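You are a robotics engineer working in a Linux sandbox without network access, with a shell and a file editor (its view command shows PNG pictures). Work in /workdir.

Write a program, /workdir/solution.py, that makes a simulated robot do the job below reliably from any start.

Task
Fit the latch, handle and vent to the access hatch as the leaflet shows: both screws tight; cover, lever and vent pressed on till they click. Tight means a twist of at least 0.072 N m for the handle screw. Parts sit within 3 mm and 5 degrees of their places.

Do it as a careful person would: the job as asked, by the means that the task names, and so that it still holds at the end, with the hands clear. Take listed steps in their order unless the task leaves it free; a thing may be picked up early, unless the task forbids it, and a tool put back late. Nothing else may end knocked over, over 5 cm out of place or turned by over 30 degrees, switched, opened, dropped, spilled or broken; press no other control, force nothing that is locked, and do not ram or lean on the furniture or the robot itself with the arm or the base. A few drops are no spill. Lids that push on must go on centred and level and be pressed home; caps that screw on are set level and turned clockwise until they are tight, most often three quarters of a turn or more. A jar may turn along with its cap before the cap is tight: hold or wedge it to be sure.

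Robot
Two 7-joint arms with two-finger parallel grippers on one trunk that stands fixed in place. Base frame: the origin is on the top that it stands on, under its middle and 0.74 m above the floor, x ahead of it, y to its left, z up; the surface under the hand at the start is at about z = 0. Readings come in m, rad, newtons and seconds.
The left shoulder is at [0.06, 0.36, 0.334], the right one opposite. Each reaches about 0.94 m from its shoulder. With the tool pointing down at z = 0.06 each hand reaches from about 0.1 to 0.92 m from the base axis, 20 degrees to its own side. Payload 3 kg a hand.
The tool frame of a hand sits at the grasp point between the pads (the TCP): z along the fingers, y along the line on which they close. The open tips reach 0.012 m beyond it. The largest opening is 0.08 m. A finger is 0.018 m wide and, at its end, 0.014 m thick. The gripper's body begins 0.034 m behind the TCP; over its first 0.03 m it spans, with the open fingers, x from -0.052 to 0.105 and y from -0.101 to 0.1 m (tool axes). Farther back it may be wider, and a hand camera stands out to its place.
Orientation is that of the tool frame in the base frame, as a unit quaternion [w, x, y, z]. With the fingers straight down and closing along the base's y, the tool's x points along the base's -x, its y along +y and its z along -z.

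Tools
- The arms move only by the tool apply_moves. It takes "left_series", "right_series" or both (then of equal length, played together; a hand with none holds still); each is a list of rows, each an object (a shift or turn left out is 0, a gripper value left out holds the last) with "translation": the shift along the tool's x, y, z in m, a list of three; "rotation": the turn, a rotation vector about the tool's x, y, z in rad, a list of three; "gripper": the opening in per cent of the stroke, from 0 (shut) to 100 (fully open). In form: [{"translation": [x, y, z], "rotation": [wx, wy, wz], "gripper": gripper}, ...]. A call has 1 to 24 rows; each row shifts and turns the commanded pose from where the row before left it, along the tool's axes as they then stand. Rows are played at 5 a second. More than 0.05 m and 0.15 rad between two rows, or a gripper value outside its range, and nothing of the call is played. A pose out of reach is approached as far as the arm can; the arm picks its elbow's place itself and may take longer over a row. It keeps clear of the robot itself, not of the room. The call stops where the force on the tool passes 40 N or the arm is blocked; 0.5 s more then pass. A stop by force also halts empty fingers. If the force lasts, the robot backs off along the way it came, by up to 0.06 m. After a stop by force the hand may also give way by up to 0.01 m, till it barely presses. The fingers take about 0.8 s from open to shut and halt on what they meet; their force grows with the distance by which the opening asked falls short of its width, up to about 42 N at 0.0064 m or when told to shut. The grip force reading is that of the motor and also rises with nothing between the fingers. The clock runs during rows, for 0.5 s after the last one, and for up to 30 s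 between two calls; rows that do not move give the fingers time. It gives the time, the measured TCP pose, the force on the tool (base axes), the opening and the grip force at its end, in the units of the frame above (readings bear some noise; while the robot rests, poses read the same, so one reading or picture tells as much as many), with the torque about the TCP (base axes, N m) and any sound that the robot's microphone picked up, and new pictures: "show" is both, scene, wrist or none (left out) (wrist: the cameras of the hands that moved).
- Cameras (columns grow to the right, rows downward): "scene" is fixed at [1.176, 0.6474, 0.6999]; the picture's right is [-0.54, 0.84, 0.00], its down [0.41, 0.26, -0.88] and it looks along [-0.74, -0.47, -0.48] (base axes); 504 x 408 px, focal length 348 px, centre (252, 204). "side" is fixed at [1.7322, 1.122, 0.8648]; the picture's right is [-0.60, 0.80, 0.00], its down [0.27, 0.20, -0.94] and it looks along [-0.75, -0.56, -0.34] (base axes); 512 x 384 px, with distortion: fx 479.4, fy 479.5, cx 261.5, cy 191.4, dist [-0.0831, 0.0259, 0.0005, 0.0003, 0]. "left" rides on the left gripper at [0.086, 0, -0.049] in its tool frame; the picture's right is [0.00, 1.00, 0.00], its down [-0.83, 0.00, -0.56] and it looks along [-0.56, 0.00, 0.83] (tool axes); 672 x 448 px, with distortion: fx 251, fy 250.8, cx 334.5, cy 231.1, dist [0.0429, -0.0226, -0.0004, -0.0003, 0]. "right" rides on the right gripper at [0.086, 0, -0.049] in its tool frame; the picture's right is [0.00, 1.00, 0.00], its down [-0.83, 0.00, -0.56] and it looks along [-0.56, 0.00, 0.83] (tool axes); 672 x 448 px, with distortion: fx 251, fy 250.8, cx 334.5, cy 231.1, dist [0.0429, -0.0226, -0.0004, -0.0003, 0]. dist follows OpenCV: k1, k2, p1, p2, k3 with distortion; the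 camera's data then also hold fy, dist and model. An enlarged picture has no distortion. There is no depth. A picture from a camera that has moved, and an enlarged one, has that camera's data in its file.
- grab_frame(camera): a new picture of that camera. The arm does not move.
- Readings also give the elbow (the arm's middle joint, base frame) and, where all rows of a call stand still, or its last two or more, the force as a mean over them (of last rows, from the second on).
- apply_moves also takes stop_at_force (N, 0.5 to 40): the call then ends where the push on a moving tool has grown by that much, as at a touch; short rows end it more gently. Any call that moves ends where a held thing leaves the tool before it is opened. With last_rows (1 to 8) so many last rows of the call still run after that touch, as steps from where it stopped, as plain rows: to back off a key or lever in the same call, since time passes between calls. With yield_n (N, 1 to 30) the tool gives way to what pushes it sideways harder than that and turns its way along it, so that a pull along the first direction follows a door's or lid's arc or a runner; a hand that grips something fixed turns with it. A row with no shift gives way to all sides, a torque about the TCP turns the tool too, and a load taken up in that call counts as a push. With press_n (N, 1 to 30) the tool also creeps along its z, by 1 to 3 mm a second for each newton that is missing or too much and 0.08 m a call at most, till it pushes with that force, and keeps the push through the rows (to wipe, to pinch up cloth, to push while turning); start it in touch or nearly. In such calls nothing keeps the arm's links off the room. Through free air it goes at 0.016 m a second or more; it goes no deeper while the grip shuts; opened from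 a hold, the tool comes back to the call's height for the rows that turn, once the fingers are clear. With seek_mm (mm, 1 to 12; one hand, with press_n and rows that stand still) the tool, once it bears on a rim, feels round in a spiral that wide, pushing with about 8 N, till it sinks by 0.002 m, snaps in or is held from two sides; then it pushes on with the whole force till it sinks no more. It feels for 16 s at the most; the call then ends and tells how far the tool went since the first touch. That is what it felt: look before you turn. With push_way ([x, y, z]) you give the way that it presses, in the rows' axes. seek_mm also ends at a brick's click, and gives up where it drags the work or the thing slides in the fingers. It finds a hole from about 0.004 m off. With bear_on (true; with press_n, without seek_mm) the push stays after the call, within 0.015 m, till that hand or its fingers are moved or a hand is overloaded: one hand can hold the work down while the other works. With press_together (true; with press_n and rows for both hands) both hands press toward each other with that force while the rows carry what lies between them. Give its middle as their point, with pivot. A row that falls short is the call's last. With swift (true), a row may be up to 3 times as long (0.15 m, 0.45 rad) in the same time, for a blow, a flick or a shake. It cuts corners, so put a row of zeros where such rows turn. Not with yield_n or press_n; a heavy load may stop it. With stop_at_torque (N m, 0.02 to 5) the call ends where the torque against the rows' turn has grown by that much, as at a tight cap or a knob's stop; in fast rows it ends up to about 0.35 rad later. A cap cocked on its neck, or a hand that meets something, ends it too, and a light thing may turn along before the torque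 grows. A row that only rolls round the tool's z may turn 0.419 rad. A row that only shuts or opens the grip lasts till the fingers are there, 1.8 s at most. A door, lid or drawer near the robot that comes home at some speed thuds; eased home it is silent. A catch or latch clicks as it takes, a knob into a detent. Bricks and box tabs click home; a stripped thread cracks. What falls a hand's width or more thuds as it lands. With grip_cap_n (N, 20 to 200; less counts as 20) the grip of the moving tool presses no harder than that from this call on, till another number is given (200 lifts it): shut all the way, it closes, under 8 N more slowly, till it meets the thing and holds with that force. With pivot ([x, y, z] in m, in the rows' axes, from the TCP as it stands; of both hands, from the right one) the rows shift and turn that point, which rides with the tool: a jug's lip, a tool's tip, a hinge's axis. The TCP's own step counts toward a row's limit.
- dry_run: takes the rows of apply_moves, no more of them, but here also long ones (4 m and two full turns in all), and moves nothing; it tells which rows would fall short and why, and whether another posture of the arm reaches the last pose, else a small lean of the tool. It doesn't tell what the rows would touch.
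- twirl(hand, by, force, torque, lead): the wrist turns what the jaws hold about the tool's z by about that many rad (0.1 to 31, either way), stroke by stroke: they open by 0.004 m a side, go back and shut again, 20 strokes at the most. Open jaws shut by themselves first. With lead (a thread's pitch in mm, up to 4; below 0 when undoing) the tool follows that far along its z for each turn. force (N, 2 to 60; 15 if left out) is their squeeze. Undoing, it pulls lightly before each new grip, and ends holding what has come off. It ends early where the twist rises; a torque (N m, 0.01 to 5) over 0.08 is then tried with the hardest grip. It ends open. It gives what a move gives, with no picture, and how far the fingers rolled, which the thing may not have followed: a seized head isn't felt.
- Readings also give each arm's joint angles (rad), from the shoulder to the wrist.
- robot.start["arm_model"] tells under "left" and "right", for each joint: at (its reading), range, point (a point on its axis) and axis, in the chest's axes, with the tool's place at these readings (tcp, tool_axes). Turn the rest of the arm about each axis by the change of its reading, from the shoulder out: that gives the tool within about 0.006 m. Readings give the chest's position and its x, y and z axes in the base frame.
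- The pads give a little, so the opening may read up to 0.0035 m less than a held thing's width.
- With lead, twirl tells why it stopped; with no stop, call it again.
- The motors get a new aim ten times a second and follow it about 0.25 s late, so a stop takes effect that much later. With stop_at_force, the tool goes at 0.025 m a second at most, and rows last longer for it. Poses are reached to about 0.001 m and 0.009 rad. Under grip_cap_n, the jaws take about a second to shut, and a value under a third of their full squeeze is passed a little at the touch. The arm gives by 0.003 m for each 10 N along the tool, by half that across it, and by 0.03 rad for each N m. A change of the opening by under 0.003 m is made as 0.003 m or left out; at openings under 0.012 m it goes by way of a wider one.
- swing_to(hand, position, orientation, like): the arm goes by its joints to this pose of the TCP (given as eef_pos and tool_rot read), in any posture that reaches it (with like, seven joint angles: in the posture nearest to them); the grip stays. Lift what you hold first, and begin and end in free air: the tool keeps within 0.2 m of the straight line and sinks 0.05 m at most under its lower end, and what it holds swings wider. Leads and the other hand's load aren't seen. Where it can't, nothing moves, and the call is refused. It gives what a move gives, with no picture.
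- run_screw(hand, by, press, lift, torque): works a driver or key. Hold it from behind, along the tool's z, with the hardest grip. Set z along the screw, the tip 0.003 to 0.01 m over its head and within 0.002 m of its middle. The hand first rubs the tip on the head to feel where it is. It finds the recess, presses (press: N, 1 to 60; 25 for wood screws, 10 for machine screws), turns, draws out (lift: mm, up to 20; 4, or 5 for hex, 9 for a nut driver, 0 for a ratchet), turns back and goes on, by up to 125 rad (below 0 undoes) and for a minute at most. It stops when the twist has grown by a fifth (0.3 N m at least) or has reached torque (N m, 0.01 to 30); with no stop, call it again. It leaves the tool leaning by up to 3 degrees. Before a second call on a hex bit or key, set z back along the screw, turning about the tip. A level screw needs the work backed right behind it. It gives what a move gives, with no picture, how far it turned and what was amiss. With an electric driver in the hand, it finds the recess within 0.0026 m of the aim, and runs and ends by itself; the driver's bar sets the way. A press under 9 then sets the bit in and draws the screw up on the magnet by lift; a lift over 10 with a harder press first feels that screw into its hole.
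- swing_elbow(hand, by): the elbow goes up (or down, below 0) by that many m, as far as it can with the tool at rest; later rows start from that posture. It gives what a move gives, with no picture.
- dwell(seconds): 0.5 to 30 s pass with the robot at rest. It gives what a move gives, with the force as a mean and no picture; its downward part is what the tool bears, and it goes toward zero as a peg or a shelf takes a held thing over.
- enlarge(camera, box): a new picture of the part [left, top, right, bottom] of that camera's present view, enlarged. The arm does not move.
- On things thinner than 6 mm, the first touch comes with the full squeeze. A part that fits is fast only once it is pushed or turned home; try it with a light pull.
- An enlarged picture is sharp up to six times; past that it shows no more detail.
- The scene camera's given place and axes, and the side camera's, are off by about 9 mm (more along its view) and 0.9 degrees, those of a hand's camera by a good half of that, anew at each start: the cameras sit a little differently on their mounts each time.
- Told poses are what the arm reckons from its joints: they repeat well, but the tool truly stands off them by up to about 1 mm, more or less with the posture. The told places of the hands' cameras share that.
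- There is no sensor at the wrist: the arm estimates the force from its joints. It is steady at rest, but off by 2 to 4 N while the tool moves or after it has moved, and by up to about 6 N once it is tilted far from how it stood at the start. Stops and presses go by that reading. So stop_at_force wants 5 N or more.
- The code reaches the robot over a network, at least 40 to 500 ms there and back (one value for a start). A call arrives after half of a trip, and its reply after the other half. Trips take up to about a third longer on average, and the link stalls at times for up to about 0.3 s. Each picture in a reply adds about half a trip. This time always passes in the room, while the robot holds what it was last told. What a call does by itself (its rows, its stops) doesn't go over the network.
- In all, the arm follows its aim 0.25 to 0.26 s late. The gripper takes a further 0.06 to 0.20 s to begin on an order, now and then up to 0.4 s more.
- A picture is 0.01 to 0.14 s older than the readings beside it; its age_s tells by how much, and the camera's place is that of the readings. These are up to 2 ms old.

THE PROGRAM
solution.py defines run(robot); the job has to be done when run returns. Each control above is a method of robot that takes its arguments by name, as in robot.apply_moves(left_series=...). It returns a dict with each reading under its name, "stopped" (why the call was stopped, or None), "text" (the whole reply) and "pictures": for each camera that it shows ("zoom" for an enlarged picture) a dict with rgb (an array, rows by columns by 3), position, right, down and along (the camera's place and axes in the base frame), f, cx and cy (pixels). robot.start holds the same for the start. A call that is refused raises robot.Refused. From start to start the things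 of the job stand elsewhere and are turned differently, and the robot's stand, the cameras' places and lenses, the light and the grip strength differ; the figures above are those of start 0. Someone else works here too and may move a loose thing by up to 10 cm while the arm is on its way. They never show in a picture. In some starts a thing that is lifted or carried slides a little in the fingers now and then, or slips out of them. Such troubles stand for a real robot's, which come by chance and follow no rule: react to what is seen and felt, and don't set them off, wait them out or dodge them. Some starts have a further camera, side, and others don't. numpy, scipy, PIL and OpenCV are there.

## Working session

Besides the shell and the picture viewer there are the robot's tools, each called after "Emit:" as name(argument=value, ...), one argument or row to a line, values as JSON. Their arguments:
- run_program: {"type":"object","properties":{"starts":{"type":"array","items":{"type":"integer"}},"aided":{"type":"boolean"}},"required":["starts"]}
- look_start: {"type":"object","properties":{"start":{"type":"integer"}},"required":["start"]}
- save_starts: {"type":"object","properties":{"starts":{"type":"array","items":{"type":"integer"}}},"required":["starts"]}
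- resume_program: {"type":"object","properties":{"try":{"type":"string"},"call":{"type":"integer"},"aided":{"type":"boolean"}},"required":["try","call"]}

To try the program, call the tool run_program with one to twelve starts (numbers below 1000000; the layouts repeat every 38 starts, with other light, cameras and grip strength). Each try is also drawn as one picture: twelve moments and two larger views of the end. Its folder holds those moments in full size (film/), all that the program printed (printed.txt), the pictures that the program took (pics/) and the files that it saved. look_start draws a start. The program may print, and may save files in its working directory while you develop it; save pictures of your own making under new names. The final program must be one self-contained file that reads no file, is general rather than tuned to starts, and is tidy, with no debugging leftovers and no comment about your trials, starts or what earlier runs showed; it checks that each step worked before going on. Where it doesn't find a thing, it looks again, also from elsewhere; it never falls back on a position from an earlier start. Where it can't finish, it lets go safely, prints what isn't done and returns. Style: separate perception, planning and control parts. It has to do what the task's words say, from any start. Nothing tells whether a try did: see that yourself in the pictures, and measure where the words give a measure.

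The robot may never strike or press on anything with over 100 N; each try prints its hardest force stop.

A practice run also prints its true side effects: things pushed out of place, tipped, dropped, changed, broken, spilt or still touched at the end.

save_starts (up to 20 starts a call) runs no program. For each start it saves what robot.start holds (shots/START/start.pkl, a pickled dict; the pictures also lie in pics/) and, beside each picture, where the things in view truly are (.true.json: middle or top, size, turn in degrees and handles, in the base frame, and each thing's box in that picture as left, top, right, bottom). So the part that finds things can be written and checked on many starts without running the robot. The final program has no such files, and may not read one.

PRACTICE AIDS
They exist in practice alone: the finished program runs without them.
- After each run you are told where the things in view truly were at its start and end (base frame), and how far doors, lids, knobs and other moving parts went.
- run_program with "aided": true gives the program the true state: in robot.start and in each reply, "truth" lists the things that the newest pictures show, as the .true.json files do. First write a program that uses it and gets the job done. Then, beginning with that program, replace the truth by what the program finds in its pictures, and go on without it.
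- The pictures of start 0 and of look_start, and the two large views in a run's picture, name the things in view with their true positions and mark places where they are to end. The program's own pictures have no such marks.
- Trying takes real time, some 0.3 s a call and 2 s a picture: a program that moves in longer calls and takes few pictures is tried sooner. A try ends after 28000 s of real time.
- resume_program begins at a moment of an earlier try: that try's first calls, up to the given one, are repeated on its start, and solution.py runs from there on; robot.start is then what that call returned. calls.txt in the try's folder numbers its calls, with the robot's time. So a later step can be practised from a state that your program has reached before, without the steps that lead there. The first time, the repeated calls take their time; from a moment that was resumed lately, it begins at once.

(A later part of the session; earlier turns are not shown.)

```bash
cd /workdir; cat src/g_control.py src/f_moves.py
```

```text
# ======================================================================================
# Control: one arm with its gripper and camera
# ======================================================================================

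class Hand:
    FULL_OPENING = 0.08
    TOLD_MOUNT = frame((0.086, 0, -0.049), axes_from((-0.5623, 0, 0.8269), (-0.8269, 0, -0.5623)))

    def __init__(self, robot, side, world):
        self.robot, self.side, self.world = robot, side, world
        self.arm = Arm(robot.start, side)
        self.load = None
        self.read(robot.start)
        self.aim = self.pose
        self.mount, self.camera_shifts = np.eye(4), []
        self.lens = self.picture_of(robot.start["pictures"][side])

    def read(self, reply):
        w, x, y, z = reply[f"{self.side}_tool_rot"]
        self.pose = frame(reply[f"{self.side}_eef_pos"], Rotation.from_quat([x, y, z, w]).as_matrix())
        self.joints = np.array(reply[f"{self.side}_joint angles"])
        self.opening = reply[f"{self.side}_finger_gap"]
        self.force = np.array(reply[f"{self.side}_wrist_force"])
        self.world.sounds += reply.get("heard") or ""
        centres = self.arm.spheres(self.arm.links(self.joints[None]))[0]
        self.world.arms[self.side] = ([(True, frame(c), np.full(3, r + 0.02)) for c, r in zip(centres, self.arm.radii)]
                                      + [(False, self.pose @ shift(0.025, 0, -0.08), np.array([0.11, 0.13, 0.12]))])
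        return reply

    def space(self, opening=None, without=()):
        return Space(self.world, self.arm, self.opening if opening is None else opening, self.load, without)

    def go(self, pose, *onward, posture=None, without=()):
        """Swings through free air to the pose, in a posture from which it can glide through the onward ones."""
        if posture is None:
            posture = self.space(without=without).best_posture(self.joints, pose, *onward)[0]
        route = None if posture is None else self.space().route(self.joints, posture)
        if route is None:
            raise Unreachable("there is no free way for the arm")
        for joints in route[:-1]:
            self.swing(self.arm.forward(joints), joints)
        self.swing(pose, route[-1])

    def go_to_any(self, options):
        """Goes to the start of the first of the options (cost, poses, posture) that it can get to."""
        for _, poses, posture in options:
            with contextlib.suppress(Unreachable):
                self.go(poses[0], posture=posture)
                return poses
        raise Unreachable("the arm can't reach the place")

    def swing(self, pose, joints, halvings=1):
        """Goes by the joints. A swing that is refused is split, and in the end made along straight lines."""
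        x, y, z, w = Rotation.from_matrix(pose[:3, :3]).as_quat()
        try:
            self.settle(pose, self.read(self.robot.swing_to(hand=self.side, position=pose[:3, 3].tolist(),
                                                            orientation=[w, x, y, z], like=joints.tolist())))
        except self.robot.Refused:
            between = np.linspace(self.joints, joints, 7)[1:-1]
            if halvings:
                self.swing(self.arm.forward(between[2]), between[2], halvings - 1)
                self.swing(pose, joints, halvings - 1)
            else:
                self.glide(*map(self.arm.forward, between), pose, step=20 * MM)
        if self.aim is not pose and difference(self.aim, pose)[0] > 0.1 * MM:
            raise Unreachable("the arm did not get to where it was sent")

    def settle(self, wanted, reply):
        """Keeps track of the pose that the motors aim at, and of whether the load is still there."""
        distance, angle = difference(self.pose, wanted)
        give = 8 * MM + 0.4 * MM * np.linalg.norm(self.force)
        self.aim = self.pose if reply["stopped"] or distance > give or angle > 0.1 else wanted
        if self.load is not None and (self.opening < 1 * MM or "left the" in (reply["stopped"] or "")):
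            name, self.load = self.load[0].name, None
            raise Trouble(f"the {name} slipped out of the fingers")

    def play(self, rows, **options):
        return self.read(self.robot.apply_moves(**{f"{self.side}_series": rows}, **options))

    def glide(self, *poses, step=15 * MM, **options):
        """Moves along straight lines through the poses, by at most a step per row. Tells how far short it ended."""
        path = [self.aim]
        for pose in poses:
            distance, angle = difference(path[-1], pose)
            count = max(1, math.ceil(max(distance / step, angle / min(8 * step, 0.14))))
            path += [blend(path[-1], pose, (i + 1) / count) for i in range(count)]
        for first in range(0, len(path) - 1, 24):
            part = path[first:first + 25]
            steps = [inverse(a) @ b for a, b in zip(part, part[1:])]
            reply = self.play([{"translation": s[:3, 3].tolist(), "rotation": vector_of(s[:3, :3]).tolist()}
                               for s in steps], **options)
            self.settle(part[-1], reply)
            if self.aim is not part[-1]:
                break
        return difference(self.pose, poses[-1])[0]

    def feel_along(self, *poses, force=8, step=4 * MM):
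        """Glides till it meets something. A stop that does not come again at the same place was no touch."""
        poses, before = list(poses), np.inf
        while True:
            short = self.glide(poses[0], step=step, stop_at_force=force)
            if short < 1.5 * MM and len(poses) > 1:
                poses, before = poses[1:], np.inf
            elif short < 1.5 * MM or before - short < 2 * MM:
                return difference(self.pose, poses[-1])[0]
            else:
                before = short
                self.glide(blend(self.pose, poses[0], -3 * MM / short))

    def get_clear(self):
        """Lifts the hand into free air."""
        lifted = self.space().lifted(self.aim)
        if lifted is not None and difference(lifted, self.aim)[0] > 1 * MM:
            self.glide(lifted, step=8 * MM)

    def set_opening(self, opening):
        if abs(opening - self.opening) > 1.5 * MM:
            self.play([{"gripper": float(np.clip(100 * opening / self.FULL_OPENING, 0, 100))}])

    def open_wide(self, *places):
        """Takes the empty fingers out of the camera's view, if there is room for that here and at the places."""
        has_room = self.load is None and self.space(self.FULL_OPENING).gaps([self.pose, *places]).min() > 8 * MM
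        if has_room:
            self.set_opening(self.FULL_OPENING)
        return has_room

    def grip(self, force):
        self.play([{"gripper": 0}], grip_cap_n=force)

    def zoom(self, points, margin=0.0, is_of_load=False):
        """An enlarged picture of the part of the view that holds the points."""
        pixels, depth = self.lens.project(np.array(points), self.pose @ self.TOLD_MOUNT @ self.mount)
        low, high = np.clip([pixels.min(0), pixels.max(0)], 0, self.lens.size)
        half = (high - low) / 2 + margin * self.lens.focal / depth.min()
        half = self.lens.size / 2 * np.clip((2 * half / self.lens.size).max(), 1 / 6, 1)
        middle = np.clip((low + high) / 2, half, self.lens.size - half)
        reply = self.robot.enlarge(camera=self.side, box=[*(middle - half).tolist(), *(middle + half).tolist()])
        picture = self.picture_of(reply["pictures"]["zoom"])
        self.pose = picture.told @ inverse(self.TOLD_MOUNT)
        picture.in_the_way = hand_shape(self.opening).placed(self.pose)[:9]
        if self.load is not None and not is_of_load:
            picture.in_the_way += self.load[0].shape.placed(self.pose @ self.load[1])
        return picture

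    def wide_picture(self):
        return self.picture_of(self.robot.grab_frame(camera=self.side)["pictures"][self.side])

    def picture_of(self, data):
        """The camera's told places stand off the tool's readings by a steady shift, which is taken out."""
        self.camera_shifts.append(data["position"] - place_of(self.pose @ self.TOLD_MOUNT))
        return Picture({**data, "position": data["position"] - np.median(self.camera_shifts, 0)}, self.mount)


# ======================================================================================
# Planning: getting a part from where it lies to its seat
# ======================================================================================

# How far above its place a part may be let go where the fingertips would touch first.
RAISES = (0, 1 * MM, 2.5 * MM)


def nudges(kind):
    """The nudges that the part will follow, the smallest first."""
    most = {SCREW: 45, LEVER: 15}.get(kind, 0 if kind.is_round else 30)
    shifts = [0] if kind is SPINDLE else [0, -12 * MM, 12 * MM, -24 * MM, 24 * MM]
    pairs = itertools.product(np.arange(-most, most + 1, 15) * DEG, shifts)
    return sorted(pairs, key=lambda nudge: abs(nudge[0]) + 25 * abs(nudge[1]))


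def sources(hand, part, without=()):
    """The accesses to a loose part that leave room for the hand, the plainest first."""
    for nudge in nudges(part.kind):
        for play in (8 * MM,) if any(nudge) else (8 * MM, 4 * MM):
            access = Access(hand, part.kind, part.pose, play, [part, *without], nudge=nudge)
            if access.usable.any():
                yield access


def release_pose(world, part):
    return world.hatch.pose @ moved(part.seat.home, part.seat.short)


def seated_like(world, part, pose):
    """The pose of the part at its seat that is most like the given one."""
    return min((world.hatch.pose @ part.seat.home @ copy for copy in part.kind.symmetries),
               key=lambda home: difference(home, pose)[1])


def misfit(world, part, pose):
    """How far a part at that pose is beside its way into the seat, how far short of home, and by what angle."""
    home, way = seated_like(world, part, pose), world.hatch.pose[:3, :3] @ unit(part.seat.way)
    offset = apply(pose, part.kind.middle) - apply(home, part.kind.middle)
    angle = angle_between(pose[:3, 2], home[:3, 2]) if part.kind.is_round else difference(pose, home)[1]
    return np.linalg.norm(np.cross(offset, way)), -offset @ way, angle


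def is_near_seat(world, part):
    aside, out, angle = misfit(world, part, part.pose)
    return aside < 6 * MM and -6 * MM < out < 0.04 and angle < 20 * DEG


def is_on_spindle(world, pose):
    return np.linalg.norm((place_of(pose) - place_of(world.hatch.pose @ SPINDLE_AXIS))[:2]) < 8 * MM and pose[2, 2] > 0.9


def drooping_like(world, pose):
    """The pose near the given one in which the lever rests on the spindle before it is pressed on."""
    quarters = round(yaw_of(inverse(world.hatch.pose) @ pose) / (90 * DEG))
    return world.hatch.pose @ SPINDLE_AXIS @ flat(0, 0, 71 * MM, quarters * 90 * DEG) @ turn(EY, 6 * DEG)


def has_shifted(kind, before, after, tolerance):
    return np.linalg.norm(apply(before, kind.corners) - apply(after, kind.corners), axis=1).max() > tolerance


def anchor_of(world, part):
    """The thing that shows best where the part's seat is."""
    kind = {SCREW: PLATE, COVER: PLATE, LEVER: COVER}.get(part.kind)
    return next((other for other in world.parts if other.kind is kind), world.hatch)


def shows_enough(hand, kind, grasps):
    """With which grasps the hand's camera can tell where a part is. A screw must point past its own head."""
    if kind is not SCREW:
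        return True
    cosines = unit(grasps.poses[:, :3] @ hand.TOLD_MOUNT[:, 3])[:, 2]
    return (cosines < math.cos(13 * DEG)) & (cosines > math.cos(65 * DEG)) & (grasps.widths < 15 * MM)


def holds_neck(poses):
    """Whether tools at these poses in the lever's frame hold it so near its axis that they can press it on."""
    return np.hypot(poses[..., 0, 3], poses[..., 1, 3]) < 9 * MM


def seat_accesses(hand, part, without=(), grasps=None, raised=0.0):
    """The accesses to a part's seat, with their costs. The lever can also wait there for a better grip."""
    grasps, world = grasps or grasps_of(part.kind), hand.world
    pose, way = moved(release_pose(world, part), EZ * raised), world.hatch.pose[:3, :3] @ part.seat.way
    options = [(0, 0, shows_enough(hand, part.kind, grasps))]
    if part.kind is LEVER:
        waiting = [(4, 0, ~holds_neck(grasps.poses))] + [(7, yaw, True) for yaw in (90, 180, 270)]
        is_waiting = part.pose is not None and is_on_spindle(world, part.pose)
        options = [(0, 0, holds_neck(grasps.poses))] + [(cost + 10 * is_waiting, *rest) for cost, *rest in waiting]
    return [(cost, Access(hand, part.kind, pose @ turn(EZ, yaw * DEG), 5 * MM, [part, *without], way, grasps, wanted))
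            for cost, yaw, wanted in options]


def plan_delivery(hand, part):
    """The reach by which the part that the hand holds gets to its seat."""
    for raised in RAISES:
        transfer = best_transfer(Choice(seat_accesses(hand, part, (), Grasps.in_use(hand), raised)))
        if transfer:
            return transfer[1]
    return None


def plan_leaving(hand, part, pose, way=-0.03 * EZ):
    """The cost and the reach by which the part that the hand holds gets to a pose."""
    for raised in RAISES:
        transfer = best_transfer(Access(hand, part.kind, moved(pose, EZ * raised), 5 * MM, [part], way, Grasps.in_use(hand)))
        if transfer:
            return transfer[0] + 400 * raised, transfer[1]
    return None


def stopovers(world, part):
    """Poses in which the part can wait on the hatch's top, clear of its holes and of what is on it."""
    kind, others = part.kind, Solids(world.solids([part, world.hatch]))
    own = Solids(kind.shape.solids)
    spots = ((-40, -42), (45, 50), (-62, -48), (65, 52)) if kind.radius < 0.05 else ((-25, -45), (30, 45), (0, 0))
    for (x, y), up, step in itertools.product(spots, kind.ups, range(1 if kind in (VENT, CASSETTE) else 12)):
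        yaw = 150 * DEG * step
        pose = world.hatch.pose @ kind.lying(up, x * MM, y * MM, yaw, HATCH_TOP + 0.5 * MM)
        corners = apply(inverse(world.hatch.pose) @ pose, kind.corners)[:, :2]
        if np.all(np.abs(corners) < (0.135, 0.105)) and others.gaps(own, [pose]).min() > 8 * MM:
            yield pose


def parking_places(world, part, keep_out):
    """Poses on the bench, with room around them and away from the solids that are to be kept clear."""
    kind = part.kind
    grid = apply(world.bench, [(x, y, 0) for x in np.arange(-0.08, 0.55, 0.015) for y in np.arange(-0.06, 0.25, 0.015)])
    low = Solids(world.solids([part]) + keep_out).distances(grid + 10 * MM * EZ).min(1) - kind.radius
    high = Solids(world.solids([part]) + keep_out).distances(grid + 70 * MM * EZ).min(1) - kind.radius
    room = np.min([low, 0.6 * high, 0.02 - 1.5 * (world.overhang(grid) + kind.radius)], 0)
    up = max(kind.ups, key=lambda up: up @ (part.pose[2, :3] if part.pose is not None else EZ))
    for rank in range(5):
        best = np.argmax(room)
        if room[best] > 3 * MM:
            for step in range(1 if kind in (VENT, CASSETTE) else 8):
                yield rank, kind.lying(up, *grid[best, :2], yaw_of(world.bench) + 135 * DEG * step, 0.5 * MM)
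        room[np.linalg.norm(grid - grid[best], axis=1) < 0.04] = -1


def rank_stopovers(hand, part, seat):
    """The stopovers with the cost of getting on from there.

    Those from which the part can go straight to its seat come first, then those that lie most like them.
    """
    onward = [Access(hand, part.kind, pose, 8 * MM, [part], wanted=seat.usable) for pose in stopovers(hand.world, part)]
    good = []
    for access in sorted(onward, key=lambda access: np.min(seat.grasps.costs + access.priors + seat.priors))[:16]:
        transfer = best_transfer(access, seat, patience=8)
        good += [(transfer[0], access.pose)] if transfer else []
    ups = [pose[2, :3] for _, pose in good] or [EZ]
    rest = [(20 + 10 * min(angle_between(access.pose[2, :3], up) for up in ups), access.pose) for access in onward]
    return sorted(good + rest, key=lambda place: round(place[0], 1))


def plan_putting(hand, part, places, source=None):
    """The reaches at the source (if the part is not held yet) and at the best of the places (cost, pose)."""
    best, found = (np.inf,), 0
    for cost, pose in places:
        if cost + 1 > best[0] or found >= 4:
            break
        if source is None:
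            transfer = plan_leaving(hand, part, pose)
        else:
            transfer = best_transfer(source, Access(hand, part.kind, pose, 5 * MM, [part], wanted=source.usable),
                                     patience=8)
        if transfer:
            best, found = min(best, (cost + transfer[0], *transfer[1:]), key=lambda option: option[0]), found + 1
    return best[1:]


def plan_fetch(hand, part, places, seat=None):
    """The reach by which to take a part so that it can go to its seat, or else to one of places()."""
    for source in itertools.islice(sources(hand, part), 6):
        direct = seat and best_transfer(source, seat)
        if direct:
            return direct[1]
        reaches = best_transfer(source) and plan_putting(hand, part, places(), source)
        if reaches:
            return reaches[0]
    return None


def some_reaches(accesses, count=40):
    """Reaches with the hand turned in many different ways."""
    found = []
    for access in itertools.islice(accesses, 8):
        costs = access.costs + access.grasps.costs[access.grasp]
        while costs.min() < np.inf and len(found) < count:
            row = np.argmin(costs)
            found += filter(None, [access.reach(row)])
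            costs[np.einsum("nij,ij->n", access.tools[:, :3, :3], access.tools[row, :3, :3]) > 2.97] = np.inf
    return found


def swept_by(reach, kind):
    """The solids of hand and part along a reach."""
    hand = hand_shape(reach.opening)
    return ([solid for pose in (reach.tool, *reach.out) for solid in hand.placed(pose)]
            + [solid for pose in (reach.tool, *reach.over) for solid in kind.shape.placed(pose @ reach.held)])


def blockers_of(solids, things):
    """The things that are in the way of the solids."""
    return [thing for thing in things
            if Solids(solids).gaps(Solids(thing.kind.shape.solids), [thing.pose]).min() < 2.5 * MM]


# ======================================================================================
# Planning: moving the hatch
# ======================================================================================

def hatch_solids(world):
    """The hatch with all that is in or on it, in its own frame."""
    riders = [solid for part in world.riders() for solid in part.kind.shape.placed(inverse(world.hatch.pose) @ part.pose)]
    return HATCH.shape.solids + riders


def leaves_seats_free(world, hatches):
    """For which of the hatch's poses the hand has room at all the seats that are still empty."""
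    room, free = Solids(SURROUNDINGS.placed(world.bench) + world.solids([world.hatch, *world.parts])), True
    for part in (part for part in world.parts if not part.fitted and part.kind in (LATCH, COVER, VENT)):
        if part.kind is LATCH:
            tools = [frame((-0.062, 0.17, 0.035), downward(yaw)) for yaw in (90 * DEG, -90 * DEG)]
        else:
            tools = [frame((*part.seat.home[:2, 3], 0.065), downward(yaw * DEG)) for yaw in (0, 90, 180, 270)]
        gaps = [room.gaps(hand_solids(30 if part.kind is LATCH else 70), hatches @ tool, 0.02, 0.0).min(1) for tool in tools]
        free &= np.sum(np.array(gaps) > 8 * MM, 0) >= (2 if part.kind is COVER else 1)
    return free


def hatch_path(start, goal):
    distance, angle = difference(start, goal)
    count = max(2, math.ceil(distance / 0.02 + angle / (10 * DEG)))
    return np.array([blend(start, goal, share) for share in np.linspace(0, 1, count + 1)])


def plan_drag(hand, path, without=()):
    """How the hand can drag the hatch furthest along the path: its poses, the wall's width and the posture."""
    world, best = hand.world, None
    for (point, yaw, width), flip in itertools.product(HATCH_WALLS, (0, math.pi)):
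        space = Space(world, hand.arm, width + 8 * MM, None, [world.hatch, *world.riders(), *without])
        grasp = frame(point, downward(yaw + flip))
        tools = path @ grasp
        lift = EZ * 45 * MM
        riders = hatch_solids(world)[len(HATCH.shape.solids):]
        if riders and Solids(riders).gaps(space.hand, [grasp]).min() < 3 * MM:
            continue
        free = np.minimum(space.hand_gaps(tools), space.hand_gaps([moved(tool, lift) for tool in tools])) > 5 * MM
        count = len(tools) if free.all() else int(np.argmin(free))
        while count > 1:
            posture, cost = space.best_posture(hand.joints, moved(tools[0], lift), *tools[:count],
                                               moved(tools[count - 1], lift))
            if posture is not None:
                best = min(best or (np.inf,), (cost - 10 * count, tools[:count], width, posture), key=lambda o: o[0])
                break
            count -= 1 + count // 5
    return best and best[1:]


def plan_hatch_move(hand, wishes=()):
    """A path for the hatch to where its seats are free and it keeps out of one of the wishes (lists of solids).

    Also gives the loose parts that have to go first, and the solids that they have to stay away from.
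    """
    world, start = hand.world, hand.world.hatch.pose
    own, movable = Solids(hatch_solids(world)), [world.hatch, *world.parts]
    fixed = Solids(SURROUNDINGS.placed(world.bench)[1:] + world.solids(movable))
    steps = np.arange(-9, 10) * 15 * MM
    moves = np.array(list(itertools.product(steps, steps, np.arange(-11, 12) * 15 * DEG)))
    goals = np.array([flat(*(start[:3, 3] + (x, y, 0)), yaw_of(start) + yaw) for x, y, yaw in moves])
    costs = np.hypot(moves[:, 0], moves[:, 1]) + 0.1 * np.abs(moves[:, 2])
    corners = apply(inverse(world.bench), np.einsum("nij,cj->nci", goals[:, :3, :3], HATCH.corners[:8]) + goals[:, None, :3, 3])
    keep = np.nonzero(np.all(corners[..., :2] < world.BENCH_TOP[1], (1, 2)) & (costs > 0))[0]
    keep = keep[fixed.gaps(Solids(HATCH.shape.solids[:1]), goals[keep], 0.01).min(1) > 4 * MM]
    keep = keep[leaves_seats_free(world, goals[keep])]
    if wishes:
        keep = keep[np.any([Solids(wish).gaps(own, goals[keep], 0.01, 0.0).min(1) > 8 * MM for wish in wishes], 0)]
    loose, options = [part for part in world.loose() if part not in world.riders()], []
    for index in keep[np.argsort(costs[keep])][:300]:
        path = hatch_path(start, goals[index])
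        gaps = fixed.gaps(own, path, 0.01).min(1)
        if gaps.min() > min(gaps[0] - 1 * MM, 3 * MM):
            in_the_way = []
            for part in loose:
                gaps = Solids(part.kind.shape.placed(part.pose)).gaps(own, path, 0.01).min(1)
                in_the_way += [part] * bool(gaps.min() < min(gaps[0] - 1 * MM, 6 * MM))
            options.append((costs[index] + 0.07 * len(in_the_way), path, in_the_way))
    for _, path, in_the_way in sorted(options, key=lambda option: option[0])[:40]:
        done = 1
        while done < len(path) and (drag := plan_drag(hand, path[done - 1:], in_the_way)):
            done += len(drag[0]) - 1
        if done == len(path):
            yield path, in_the_way, [solid for pose in path for solid in HATCH.shape.placed(pose)[:1]]
```

```bash
cd /workdir; cat src/c_perception.py; cat src/b_parts.py
```

```text
# ======================================================================================
# Perception: pictures and model matching
# ======================================================================================

class Picture:
    """A picture without distortion. Its true place is the told one times the mount's error."""

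    def __init__(self, data, mount=None):
        self.rgb = np.ascontiguousarray(data["rgb"])
        self.focal, self.centre = data["f"], np.array([data["cx"], data["cy"]])
        if "dist" in data:
            matrix = np.array([[data["f"], 0, data["cx"]], [0, data["fy"], data["cy"]], [0, 0, 1]])
            plain = np.array([[data["f"], 0, data["cx"]], [0, data["f"], data["cy"]], [0, 0, 1]])
            self.rgb = cv2.undistort(self.rgb, matrix, np.array(data["dist"], float), None, plain)
        self.centre = self.centre - 0.5
        axes = Rotation.from_matrix(np.column_stack([data["right"], data["down"], data["along"]])).as_matrix()
        self.told = frame(data["position"], axes)
        self.mount = np.eye(4) if mount is None else mount
        self.size = np.array(self.rgb.shape[1::-1])
        self.in_the_way = []
        self.tones = cv2.GaussianBlur(tones_of(self.rgb), (0, 0), 0.7)

    @property
    def pose(self):
        return self.told @ self.mount

    def edges(self):
        return edge_pixels(self)

    def project(self, points, pose=None):
        local = apply(inverse(self.pose if pose is None else pose), points)
        depth = np.maximum(local[..., 2], 1e-3)
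        return self.centre + self.focal * local[..., :2] / depth[..., None], depth

    def shows(self, pixels, margin=3):
        return np.all((pixels > margin) & (pixels < self.size - 1 - margin), -1)

    def ray(self, pixels):
        pixels = np.asarray(pixels, float)
        local = np.concatenate([(pixels - self.centre) / self.focal, np.ones(pixels.shape[:-1] + (1,))], -1)
        return unit(local) @ self.pose[:3, :3].T


def tones_of(rgb):
    """Brightness and two hues on a logarithmic scale, so that steps do not depend on the light."""
    log = np.log(rgb.astype(np.float32) + 12)
    mixing = np.array([[0.3, 0.5, 0.2], [1, 0, -1], [-0.5, 1, -0.5]], np.float32)
    return log @ mixing.T


def sample(image, pixels):
    """The image's values at an array of pixels (..., 2)."""
    shape = pixels.shape[:-1]
    points = pixels.reshape(-1, 2).astype(np.float32)
    width = 1024
    padded = np.zeros((-(-max(len(points), 1) // width) * width, 2), np.float32)
    padded[:len(points)] = points
    values = cv2.remap(image, padded.reshape(-1, width, 2), None, cv2.INTER_LINEAR, borderMode=cv2.BORDER_REPLICATE)
    return values.reshape((-1,) + image.shape[2:])[:len(points)].reshape(shape + image.shape[2:])


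def hidden(points, eye, solids, grow=0.0):
    """Which points are hidden from the eye. Unless it is grown, a solid does not hide what lies in it."""
    blocked = np.zeros(len(points), bool)
    if not len(points):
        return blocked
    middle = points.mean(0)
    spread = np.linalg.norm(points - middle, axis=1).max()
    sight = eye - middle
    for is_round, pose, half in solids:
        offset = pose[:3, 3] - middle
        nearest = np.clip(offset @ sight / (sight @ sight), 0, 1) * sight
        if np.linalg.norm(offset - nearest) > spread + np.linalg.norm(half) + grow:
            continue
        start = (points - pose[:3, 3]) @ pose[:3, :3]
        way = (eye - points) @ pose[:3, :3]
        way[np.abs(way) < 1e-9] = 1e-9
        size = half + grow
        ends = np.sort([(-size - start) / way, (size - start) / way], 0)
        enter, leave = ends[0].max(1), ends[1].min(1)
        if is_round:
            a, b = np.sum(way[:, :2] ** 2, 1), np.sum(start[:, :2] * way[:, :2], 1)
            root = np.sqrt(np.maximum(b * b - a * (np.sum(start[:, :2] ** 2, 1) - size[0] ** 2), 0))
            enter, leave = np.maximum(enter, (-b - root) / a), np.minimum(leave, (-b + root) / a)
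        crossing = (enter < leave) & (leave > 0) & (enter < 1)
        blocked |= crossing if grow else crossing & ~is_inside(is_round, half + 0.3 * MM, start)
    return blocked


def visible_edges(shape, eye):
    """The edge points seen from an eye in the shape's frame: points, tangents, darker sides, weights."""
    points, tangents, first, second, darker, radius, weights = shape.columns()
    sight = unit(eye - points)
    facing_first, facing_second = np.sum(sight * first, 1), np.sum(sight * second, 1)
    outline = facing_first * facing_second < 0
    across = unit(np.cross(tangents, sight))
    across *= np.sign(np.sum(across * (first + second), 1))[:, None]
    points = points + radius[:, None] * np.where(outline[:, None], across, unit(first + second))
    crease = np.select([radius < 1.1 * MM, radius < 2.2 * MM], [1.0, 0.3], 0.0)
    weights = weights * np.where(outline, 1.0, crease * (facing_first > 0.12) * (facing_second > 0))
    weights = weights * np.linalg.norm(np.cross(tangents, sight), axis=1)
    keep = weights > 0.05
    keep[keep] = ~hidden(points[keep], eye, shape.solids)
    return points[keep], tangents[keep], darker[keep], weights[keep]


class EdgeMatches:
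    """For each edge point of a shape that a picture shows, the picture's edges near it."""

    FAINT = 0.022

    def __init__(self, picture, camera, shape, pose, reach, blockers):
        eye = camera[:3, 3]
        points, tangents, darker, weights = visible_edges(shape, apply(inverse(pose), eye))
        points, tangents, darker = apply(pose, points), tangents @ pose[:3, :3].T, darker @ pose[:3, :3].T
        pixels, depth = picture.project(points, camera)
        keep = picture.shows(pixels)
        keep[keep] = ~hidden(points[keep], eye, blockers, -0.5 * MM)
        keep[keep] = ~hidden(points[keep], eye, picture.in_the_way, 0.8 * MM)
        self.share = weights[keep].sum() / max(weights.sum(), 1e-9)
        self.points, self.weights, self.pixels = points[keep], weights[keep], pixels[keep]
        self.scale = picture.focal / (np.median(depth[keep]) if keep.any() else 1.0)
        along = unit(picture.project(self.points + tangents[keep] * 1e-4, camera)[0] - self.pixels)
        self.normals = along[:, ::-1] * (-1, 1)
        toward_dark = picture.project(self.points + darker[keep] * 1e-4, camera)[0] - self.pixels
        polarity = np.sign(np.sum(toward_dark * self.normals, 1)) * np.any(darker[keep] != 0, 1)
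        axial = -np.sum(self.normals * (self.pixels - picture.centre), 1) / picture.focal
        self.slopes = np.column_stack([self.normals, axial]) @ camera[:3, :3].T * (picture.focal / depth[keep])[:, None]
        self.find_edges(picture, along, polarity, max(reach * self.scale, 3.0),
                        np.clip(shape.spacing * self.scale / 4, 0.7, 3.0))

    def find_edges(self, picture, along, polarity, reach, width):
        steps = np.arange(-math.ceil(reach) - 2, math.ceil(reach) + 3, dtype=float)
        lines = self.pixels[:, None] + steps[:, None] * self.normals[:, None]
        profile = sum(sample(picture.tones, lines + side * width * along[:, None]) for side in (-1, 0, 1)) / 3
        slope = (profile[:, 2:] - profile[:, :-2]) / 2
        strength = np.linalg.norm(slope, axis=2)
        strength[slope[:, :, 0] * polarity[:, None] > 0] = 0
        before, peak, after = strength[:, :-2], strength[:, 1:-1], strength[:, 2:]
        is_peak = (peak > before) & (peak >= after) & picture.shows(lines[:, 2:-2], 1)
        self.offsets = steps[2:-2] + np.where(is_peak, (before - after) / np.minimum(
            2 * (before + after - 2 * peak), -1e-9), 0)
        self.strength = np.where(is_peak, peak, 0)
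        self.belief = self.strength ** 2 / (self.strength ** 2 + self.FAINT ** 2)

    def pull(self, expected, blur):
        """Where each point's edge most likely lies, and how sure that is."""
        near = self.belief * np.exp(-0.5 * ((self.offsets - expected[:, None]) / blur) ** 2)
        votes = near * np.sqrt(self.strength) + 1e-12
        best = near.max(1)
        return np.sum(votes * self.offsets, 1) / votes.sum(1), best / (best + 0.15)

    def support(self, blur):
        """The weighted count of the points that have an edge at their place, and of all points."""
        best = np.max(self.belief * np.exp(-0.5 * (self.offsets / blur) ** 2), 1)
        return float(best @ self.weights), float(self.weights.sum())


def twist_slopes(matches, pivot):
    """How the matches' pixels move with a shift and a turn about the pivot, in the pivot's axes."""
    axes = pivot[:3, :3]
    return np.hstack([matches.slopes @ axes, np.cross(matches.points - pivot[:3, 3], matches.slopes) @ axes])


def twisted(pivot, twist):
    """The motion that a twist about the pivot stands for."""
    return pivot @ frame(twist[:3], rotation_of(twist[3:])) @ inverse(pivot)


def spread(x, y, z, roll, pitch, yaw):
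    """How far a pose may be off: three shifts in millimetres and three turns in degrees."""
    return np.maximum([x * MM, y * MM, z * MM, roll * DEG, pitch * DEG, yaw * DEG], 1e-6)


class Fit:
    """Refines a shape's pose on pictures, and with mount_spread also the error of the camera's mount.

    The pose moves about the pivot, as far as its spread allows. Each place from which the
    pictures were taken may be off by what the arm's readings are.
    """

    ARM_ERROR = spread(0.4, 0.4, 0.4, 0.05, 0.05, 0.05)
    FINEST = 0.15 * MM
    # The edge points of one picture err together, so they count as no more than so many.
    INDEPENDENT = 16

    def __init__(self, pictures, shape, pose, pose_spread, reach, blockers=(), pivot=None, mount_spread=None, start=0):
        self.pictures, self.shape, self.blockers, self.first_pose = pictures, shape, blockers, pose
        self.pivot = frame(apply(pose, shape.corners().mean(0))) if pivot is None else pivot
        places = [tuple(np.round(p.told[:3, 3] / (3 * MM))) for p in pictures]
        self.stations = [sorted(set(places)).index(place) for place in places]
        count = len(set(places))
        spreads = [pose_spread, np.full(6, 1e-6) if mount_spread is None else mount_spread]
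        self.stiffness = np.concatenate(spreads + [self.ARM_ERROR if count > 1 else np.full(6, 1e-6)] * count) ** -2.0
        self.state = np.zeros(len(self.stiffness))
        self.state[:6] = start
        self.information = np.diag(self.stiffness)
        while reach > 0.5 * MM:
            self.improve(reach, reach / 2.5)
            reach /= 2.5
        self.improve(0.5 * MM, 0.4 * MM)
        final = self.matches(1 * MM)
        counts = np.array([m.support(max(1.0, 0.35 * MM * m.scale)) for m in final])
        found, self.count = counts.sum(0)
        self.score, self.evidence = found / max(self.count, 8), found - 0.5 * self.count
        self.share = max(m.share for m in final)
        self.merit = self.score * min(1.0, 0.4 + self.share)

    @property
    def pose(self):
        return rigid(twisted(self.pivot, self.state[:6]) @ self.first_pose)

    @property
    def mount_change(self):
        return twisted(np.eye(4), self.state[6:12])

    def camera(self, index):
        own = self.state[12 + 6 * self.stations[index]:][:6]
        return self.pictures[index].pose @ self.mount_change @ twisted(np.eye(4), own)

    def matches(self, reach):
        return [EdgeMatches(p, self.camera(i), self.shape, self.pose, reach, self.blockers)
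                for i, p in enumerate(self.pictures)]

    def improve(self, reach, next_reach):
        matches = self.matches(reach)
        slopes = []
        for i, m in enumerate(matches):
            rows = np.zeros((len(m.points), len(self.state)))
            rows[:, :6] = twist_slopes(m, moved(self.pivot, self.pivot[:3, :3] @ self.state[:3]))
            rows[:, 6:12] = rows[:, 12 + 6 * self.stations[i]:][:, :6] = -twist_slopes(m, self.camera(i))
            slopes.append(rows)
        step = np.zeros(len(self.state))
        for blur in np.geomspace(reach / 2, max(next_reach / 2.5, self.FINEST), 5):
            self.information, pull = np.diag(self.stiffness), -self.stiffness * self.state
            for m, rows in zip(matches, slopes):
                width = max(blur * m.scale, 1.0)
                target, sure = m.pull(rows @ step, width)
                weights = sure * m.weights * min(1.0, self.INDEPENDENT / max(m.weights.sum(), 1)) / (0.6 * width) ** 2
                self.information += rows.T @ (rows * weights[:, None])
                pull += rows.T @ (weights * target)
            step = np.linalg.solve(self.information, pull)
        self.state += step


class Kind:
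    """A sort of part: its shape, its symmetries, where it can be pinched and how it can lie.

    A pinch is a point, the line along which the fingers close, the width there, and how far
    the tips have to reach past the point for a safe hold (below zero they may stay short of it).
    A round part is the same after any turn about its z axis.
    """

    def __init__(self, name, shape, pinches=(), turns=1, is_round=False, ups=(EZ,), others=()):
        self.name, self.shape, self.is_round = name, shape.finish(), is_round
        self.pinches = [(np.array(point) * MM, unit(axis), width * MM, past * MM) for point, axis, width, past in pinches]
        self.turns, turns = turns, 24 if is_round else turns
        self.symmetries = [other @ turn(EZ, 2 * math.pi * i / turns) for other in (np.eye(4), *others)
                           for i in range(turns)]
        self.corners = shape.corners()
        self.middle = (self.corners.min(0) + self.corners.max(0)) / 2
        self.radius = np.linalg.norm(self.corners - self.middle, axis=1).max()
        self.ups = [unit(up) for up in ups]

    def lying(self, up, x, y, yaw, level=0.0):
        """The pose in which the part rests on a level top with that side up and its middle over x, y."""
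        rotation = rotations(EZ, yaw) @ axes_from(up, EY if abs(up[1]) < 0.9 else EZ).T
        middle = rotation @ self.middle
        return frame((x - middle[0], y - middle[1], level - (self.corners @ up).min()), rotation)


HATCH_TOP = 55 * MM
SPINDLE_AXIS = shift(-62 * MM, 38 * MM)
VENT_AXIS = shift(62 * MM, -22 * MM)
SCREW_PITCH = 19.5 * MM
SCREW_TOP = 4 * MM * EZ
# The walls around the vent's hole by which the hatch can be dragged: where, along which yaw, how thick.
HATCH_WALLS = (((0.1037, -0.022, 0.05), 90 * DEG, 42.5 * MM), ((0.062, -0.0733, 0.05), 0.0, 61.5 * MM))


def hatch_shape():
    shape = Shape(3).box((-125, 125), (-95, 95), (15, 55))
    shape.square((-62, 38, 55), (53.4, 53.4)).ring((-62, 38, 52.5), 25.2).ring((62, -22, 55), 45)
    shape.ring((-81.5, 38, 52.5), 5.6).ring((-42.5, 38, 52.5), 5.6).square((-62, 95, 33), (21.6, 20), EY)
    for xs in ((-109, -43), (43, 109)):
        shape.box(xs, (-104, -95), (15, 57), drawn=False)
    return shape.box((-123, 123), (-93, 93), (0, 15), drawn=False)


def latch_shape():
    shape = Shape(1.5).box((-10, 10), (-19, 57.3), (0, 18.4)).box((-28, 28), (57.3, 60.3), (0, 18.4), 0.3)
    shape.box((-7, 7), (58.3, 71), (2.7, 15.7), 2.3)
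    return shape.square((0, 0, 18.4), (9.6, 9.6)).square((0, 0, 0), (9.6, 9.6), -EZ)


def plate_shape():
    shape = Shape(1.5).box((-26, 26), (-26, 26), (0, 9.8))
    for z, up in ((9.8, 1), (0, -1)):
        shape.ring((0, 0, z), 13.2, up).ring((-19.5, 0, z), 6, up).ring((19.5, 0, z), 6, up)
    return shape


def vent_shape():
    shape = Shape(2).cylinder(58, (12, 20.7)).cylinder(43, (0, 12))
    for index, diameter in enumerate((46, 40, 34, 28, 22, 16, 10, 5)):
        shape.ring((0, 0, 20.7), diameter, dark=(-1) ** index)
    return shape


def cover_shape():
    return Shape(1.5).box((-29.5, 29.5), (-29.5, 29.5), (0, 14.8), 0.4).ring((0, 0, 14.8), 15)


def cassette_shape():
    return Shape(1.2).cylinder(24, (0, 9.5)).ring((0, 0, 9.5), 15).ring((0, 0, 0), 15, -1)


def screw_shape():
    shape = Shape(0.8).cylinder(9, (0, 1.5), rims=(-1,)).cylinder(9, (0.5, 3.9), radius=1.3, rims=(1,))
    shape.ring((0, 0, 4), 7.1, dark=0).ring((0, 0, 4), 5.8, dark=0)
    return shape.cylinder(4.8, (-22.1, 0), radius=0.9, rims=(-1,))


def lever_shape():
    shape = Shape(2).cylinder(20, (1.2, 42.8)).cylinder(16, (0, 44.8), drawn=False)
    shape.ring((0, 0, 44.8), 16, dark=0).ring((0, 0, 0), 18, -1, 0).square((0, 0, 0), (8.8, 8.8), -EZ)
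    shape.box((0, 111.6), (-8.9, 8.9), (30.2, 43.3), 3.2)
    for side in (1, -1):
        shape.square((59.6, 0, 36.75 + 6.55 * side), (99.2, 13), side * EZ, 0, 0.3)
        shape.square((59.6, 8.9 * side, 36.75), (99.2, 8.3), side * EY, 0, 0.3)
    return shape


def driver_shape():
    """Its origin is the tip of the bit."""
    shape = Shape(3).box((-20.9, 20.9), (-20.9, 20.9), (112.5, 220.7), 6.2).cylinder(28.6, (94.5, 113), rims=(-1,))
    for side in (1, -1):
        shape.square((20.9 * side, 0, 158.5), (25.8, 64), side * EX)
    shape.cylinder(6.7, (0, 87), rims=()).cylinder(18, (86, 95), drawn=False)
    return shape.box((-3, 3), (-21, 31), (99, 110), drawn=False)


HATCH = Kind("hatch", hatch_shape())
LATCH = Kind("latch", latch_shape(), [((0, 43, 9.2), EX, 20, -4.5), ((0, 25, 9.2), EZ, 18.4, -4.5),
                                      ((0, 26, 9.2), EX, 20, -4.5)],
             ups=(EZ, -EZ, (0.972, -0.236, 0), (-0.972, -0.236, 0)))
SPINDLE = Kind("spindle", Shape(1.5).box((-3.9, 3.9), (-3.9, 3.9), (-36, 36), 0.8),
               [((0, 0, 27), EY, 8, 2), ((0, 0, 0), EY, 8, 1)], turns=4, ups=(EX,), others=[turn(EX, math.pi)])
CASSETTE = Kind("cassette", cassette_shape(), [((0, 0, 4.75), EY, 24, -0.5), ((0, 0, 4.75), EZ, 9.5, 0)],
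                is_round=True, ups=(EZ, EX), others=[shift(z=9.5 * MM) @ turn(EX, math.pi)])
PLATE = Kind("plate", plate_shape(), [((0, 0, 4.9), EY, 52, -1.5), ((0, 0, 4.9), EX, 52, -1.5)], turns=2,
             ups=(EZ, -EZ, EX, EY))
SCREW = Kind("screw", screw_shape(), [((0, 0, 1.7), EY, 9, 2.5), ((0, 0, -9.1), (-0.116, 0, 0.993), 26.6, 2)],
             is_round=True, ups=((0.993, 0, 0.116), EX))
COVER = Kind("cover", cover_shape(), [((0, 0, 7.4), EY, 59, -3.5)], turns=4, ups=(EZ, -EZ, EX))
LEVER = Kind("lever", lever_shape(), [((0, 0, 10), EX, 20, 2), ((0, 0, 18), EY, 20, 2)]
             + [((x, 0, 36.75), *across) for x in (38, 23, 56, 76) for across in ((EY, 18, -1.5), (EZ, 13.1, -3))],
             ups=(EY, -EY, -EZ))
VENT = Kind("vent", vent_shape(), [((0, 0, 16.3), EY, 58, -0.5)], is_round=True, ups=(EZ, -EZ))
DRIVER = Kind("driver", driver_shape(), [((0, 0, 192), EY, 41.8, 9)])

# Where each part goes, in the leaflet's order: its place in the hatch's frame, how far short of
# that place the fingers let go of it, and the straight way by which it gets that far.
Seat = collections.namedtuple("Seat", "name kind home short way")
SEATS = [Seat(name, kind, home, np.array(short) * MM, np.array(way) * MM) for name, kind, home, short, way in (
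    ("latch", LATCH, shift(-62 * MM, 37.7 * MM, 23.5 * MM), (0, 27, 0), (0, -58, 0)),
    ("spindle", SPINDLE, SPINDLE_AXIS @ shift(z=54 * MM), (0, 0, 0), (0, 0, -42)),
    ("cassette", CASSETTE, SPINDLE_AXIS @ shift(z=42 * MM), (0, 0, 9.3), (0, 0, -43)),
    ("rose plate", PLATE, SPINDLE_AXIS @ shift(z=52.5 * MM), (0, 0, 0), (0, 0, -42)),
    ("first screw", SCREW, SPINDLE_AXIS @ shift(-SCREW_PITCH, 0, 62.3 * MM), (0, 0, 14), (0, 0, -12)),
    ("second screw", SCREW, SPINDLE_AXIS @ shift(SCREW_PITCH, 0, 62.3 * MM), (0, 0, 14), (0, 0, -12)),
    ("rose cover", COVER, SPINDLE_AXIS @ shift(z=55 * MM), (0, 0, 1), (0, 0, -39)),
    ("lever", LEVER, SPINDLE_AXIS @ flat(0, 0, 70 * MM, -90 * DEG), (0, 0, 5), (0, 0, -20)),
    ("vent", VENT, VENT_AXIS @ shift(z=43 * MM), (0, 0, 2), (0, 0, -15)))]


def holders_shape():
    """The blocks that hold driver, spindle and lever. The origin is on the bench under the driver."""
    shape = Shape(2.5).box((-52.7, 52.7), (-35, 35), (0, 70)).ring((0, 0, 70), 11)
    shape.box((-45, 71), (101.3, 141.3), (0, 20)).ring((-32, 121.3, 20), 12.5)
    shape.ring((10, 121.3, 20), 6.5).ring((52, 121.3, 20), 6.5)
    shape.box((-25, 94), (188.2, 217.8), (0, 12), 2.5).box((82.3, 94), (188.2, 217.8), (9, 42), 2.5)
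    return shape.box((-14.4, -6.6), (199, 206.8), (12, 28), 0.5).finish()


def leaflet_shape():
    """The leaflet on its stand, seen from the same origin as the holders."""
    shape = Shape().box((18, 452), (-330, -100), (58, 74), drawn=False)
    for xs in ((24, 62), (406, 444)):
        shape.box(xs, (-330, -115), (0, 60), drawn=False)
    return shape.box((21, 449), (-373, -43), (195, 211), drawn=False, rotation=rotations(EX, -54 * DEG))


def surroundings_shape():
    """The bench, and with room to spare what stands beside the work."""
    shape = Shape().box((-900, 1500), (-900, 900), (-100, 0), drawn=False)
    shape.box((10, 462), (-560, -285), (0, 350), drawn=False)
    return shape.box((575, 1100), (-900, -80), (0, 900), drawn=False).box((600, 1100), (-80, 270), (0, 60), drawn=False)


def landmarks_shape():
    """What shows the bench from afar: the holders, the driver in its holder and the leaflet."""
    shape, page = holders_shape(), Shape(12).box((26, 446), (-353, -47), (196, 200), rotation=rotations(EX, -54 * DEG))
    shape.edges = np.vstack([shape.edges, DRIVER.shape.edges, page.edges])
    shape.solids += DRIVER.shape.solids + page.solids
    return shape


PLATE_IN_RECESS = plate_shape().square((0, 0, 2.5), (53.2, 53.2), dark=0).finish()
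HOLDERS = holders_shape()
LANDMARKS = landmarks_shape()
LEAFLET = leaflet_shape()
SURROUNDINGS = surroundings_shape()
DRIVER_IN_HOLDER = shift(z=6 * MM)
SPINDLE_IN_HOLDER = shift(-32 * MM, 121.3 * MM, 40 * MM)


def hand_shape(opening):
    """The gripper in the tool frame. The first four solids are the pads."""
    shape, half = Shape(), opening / MM / 2
    for x, zs, ys in ((6, (-6, 12), (0, 14)), (9, (-6, 9), (0, 14)),
                      (10, (-14, -6), (3, 20)), (10.5, (-34, -14), (8, 26))):
        for side in (-1, 1):
            shape.box((-x, x), sorted(side * (half + y) for y in ys), zs, drawn=False)
    for xs, y, zs in (((-22, 22), 103, (-64, -34)), ((-32, 32), 104, (-104, -56)), ((-53, -28), 18, (-84, -43)),
                      ((28, 72), 8, (-104, -68)), ((-46, 46), 100, (-152, -104))):
        shape.box(xs, (-y, y), zs, drawn=False)
    shape.box((73, 98), (-18, 18), (-80, -52), drawn=False, rotation=rotations(EY, -34 * DEG))
    return shape.cylinder(96, (-200, -152), drawn=False)
```

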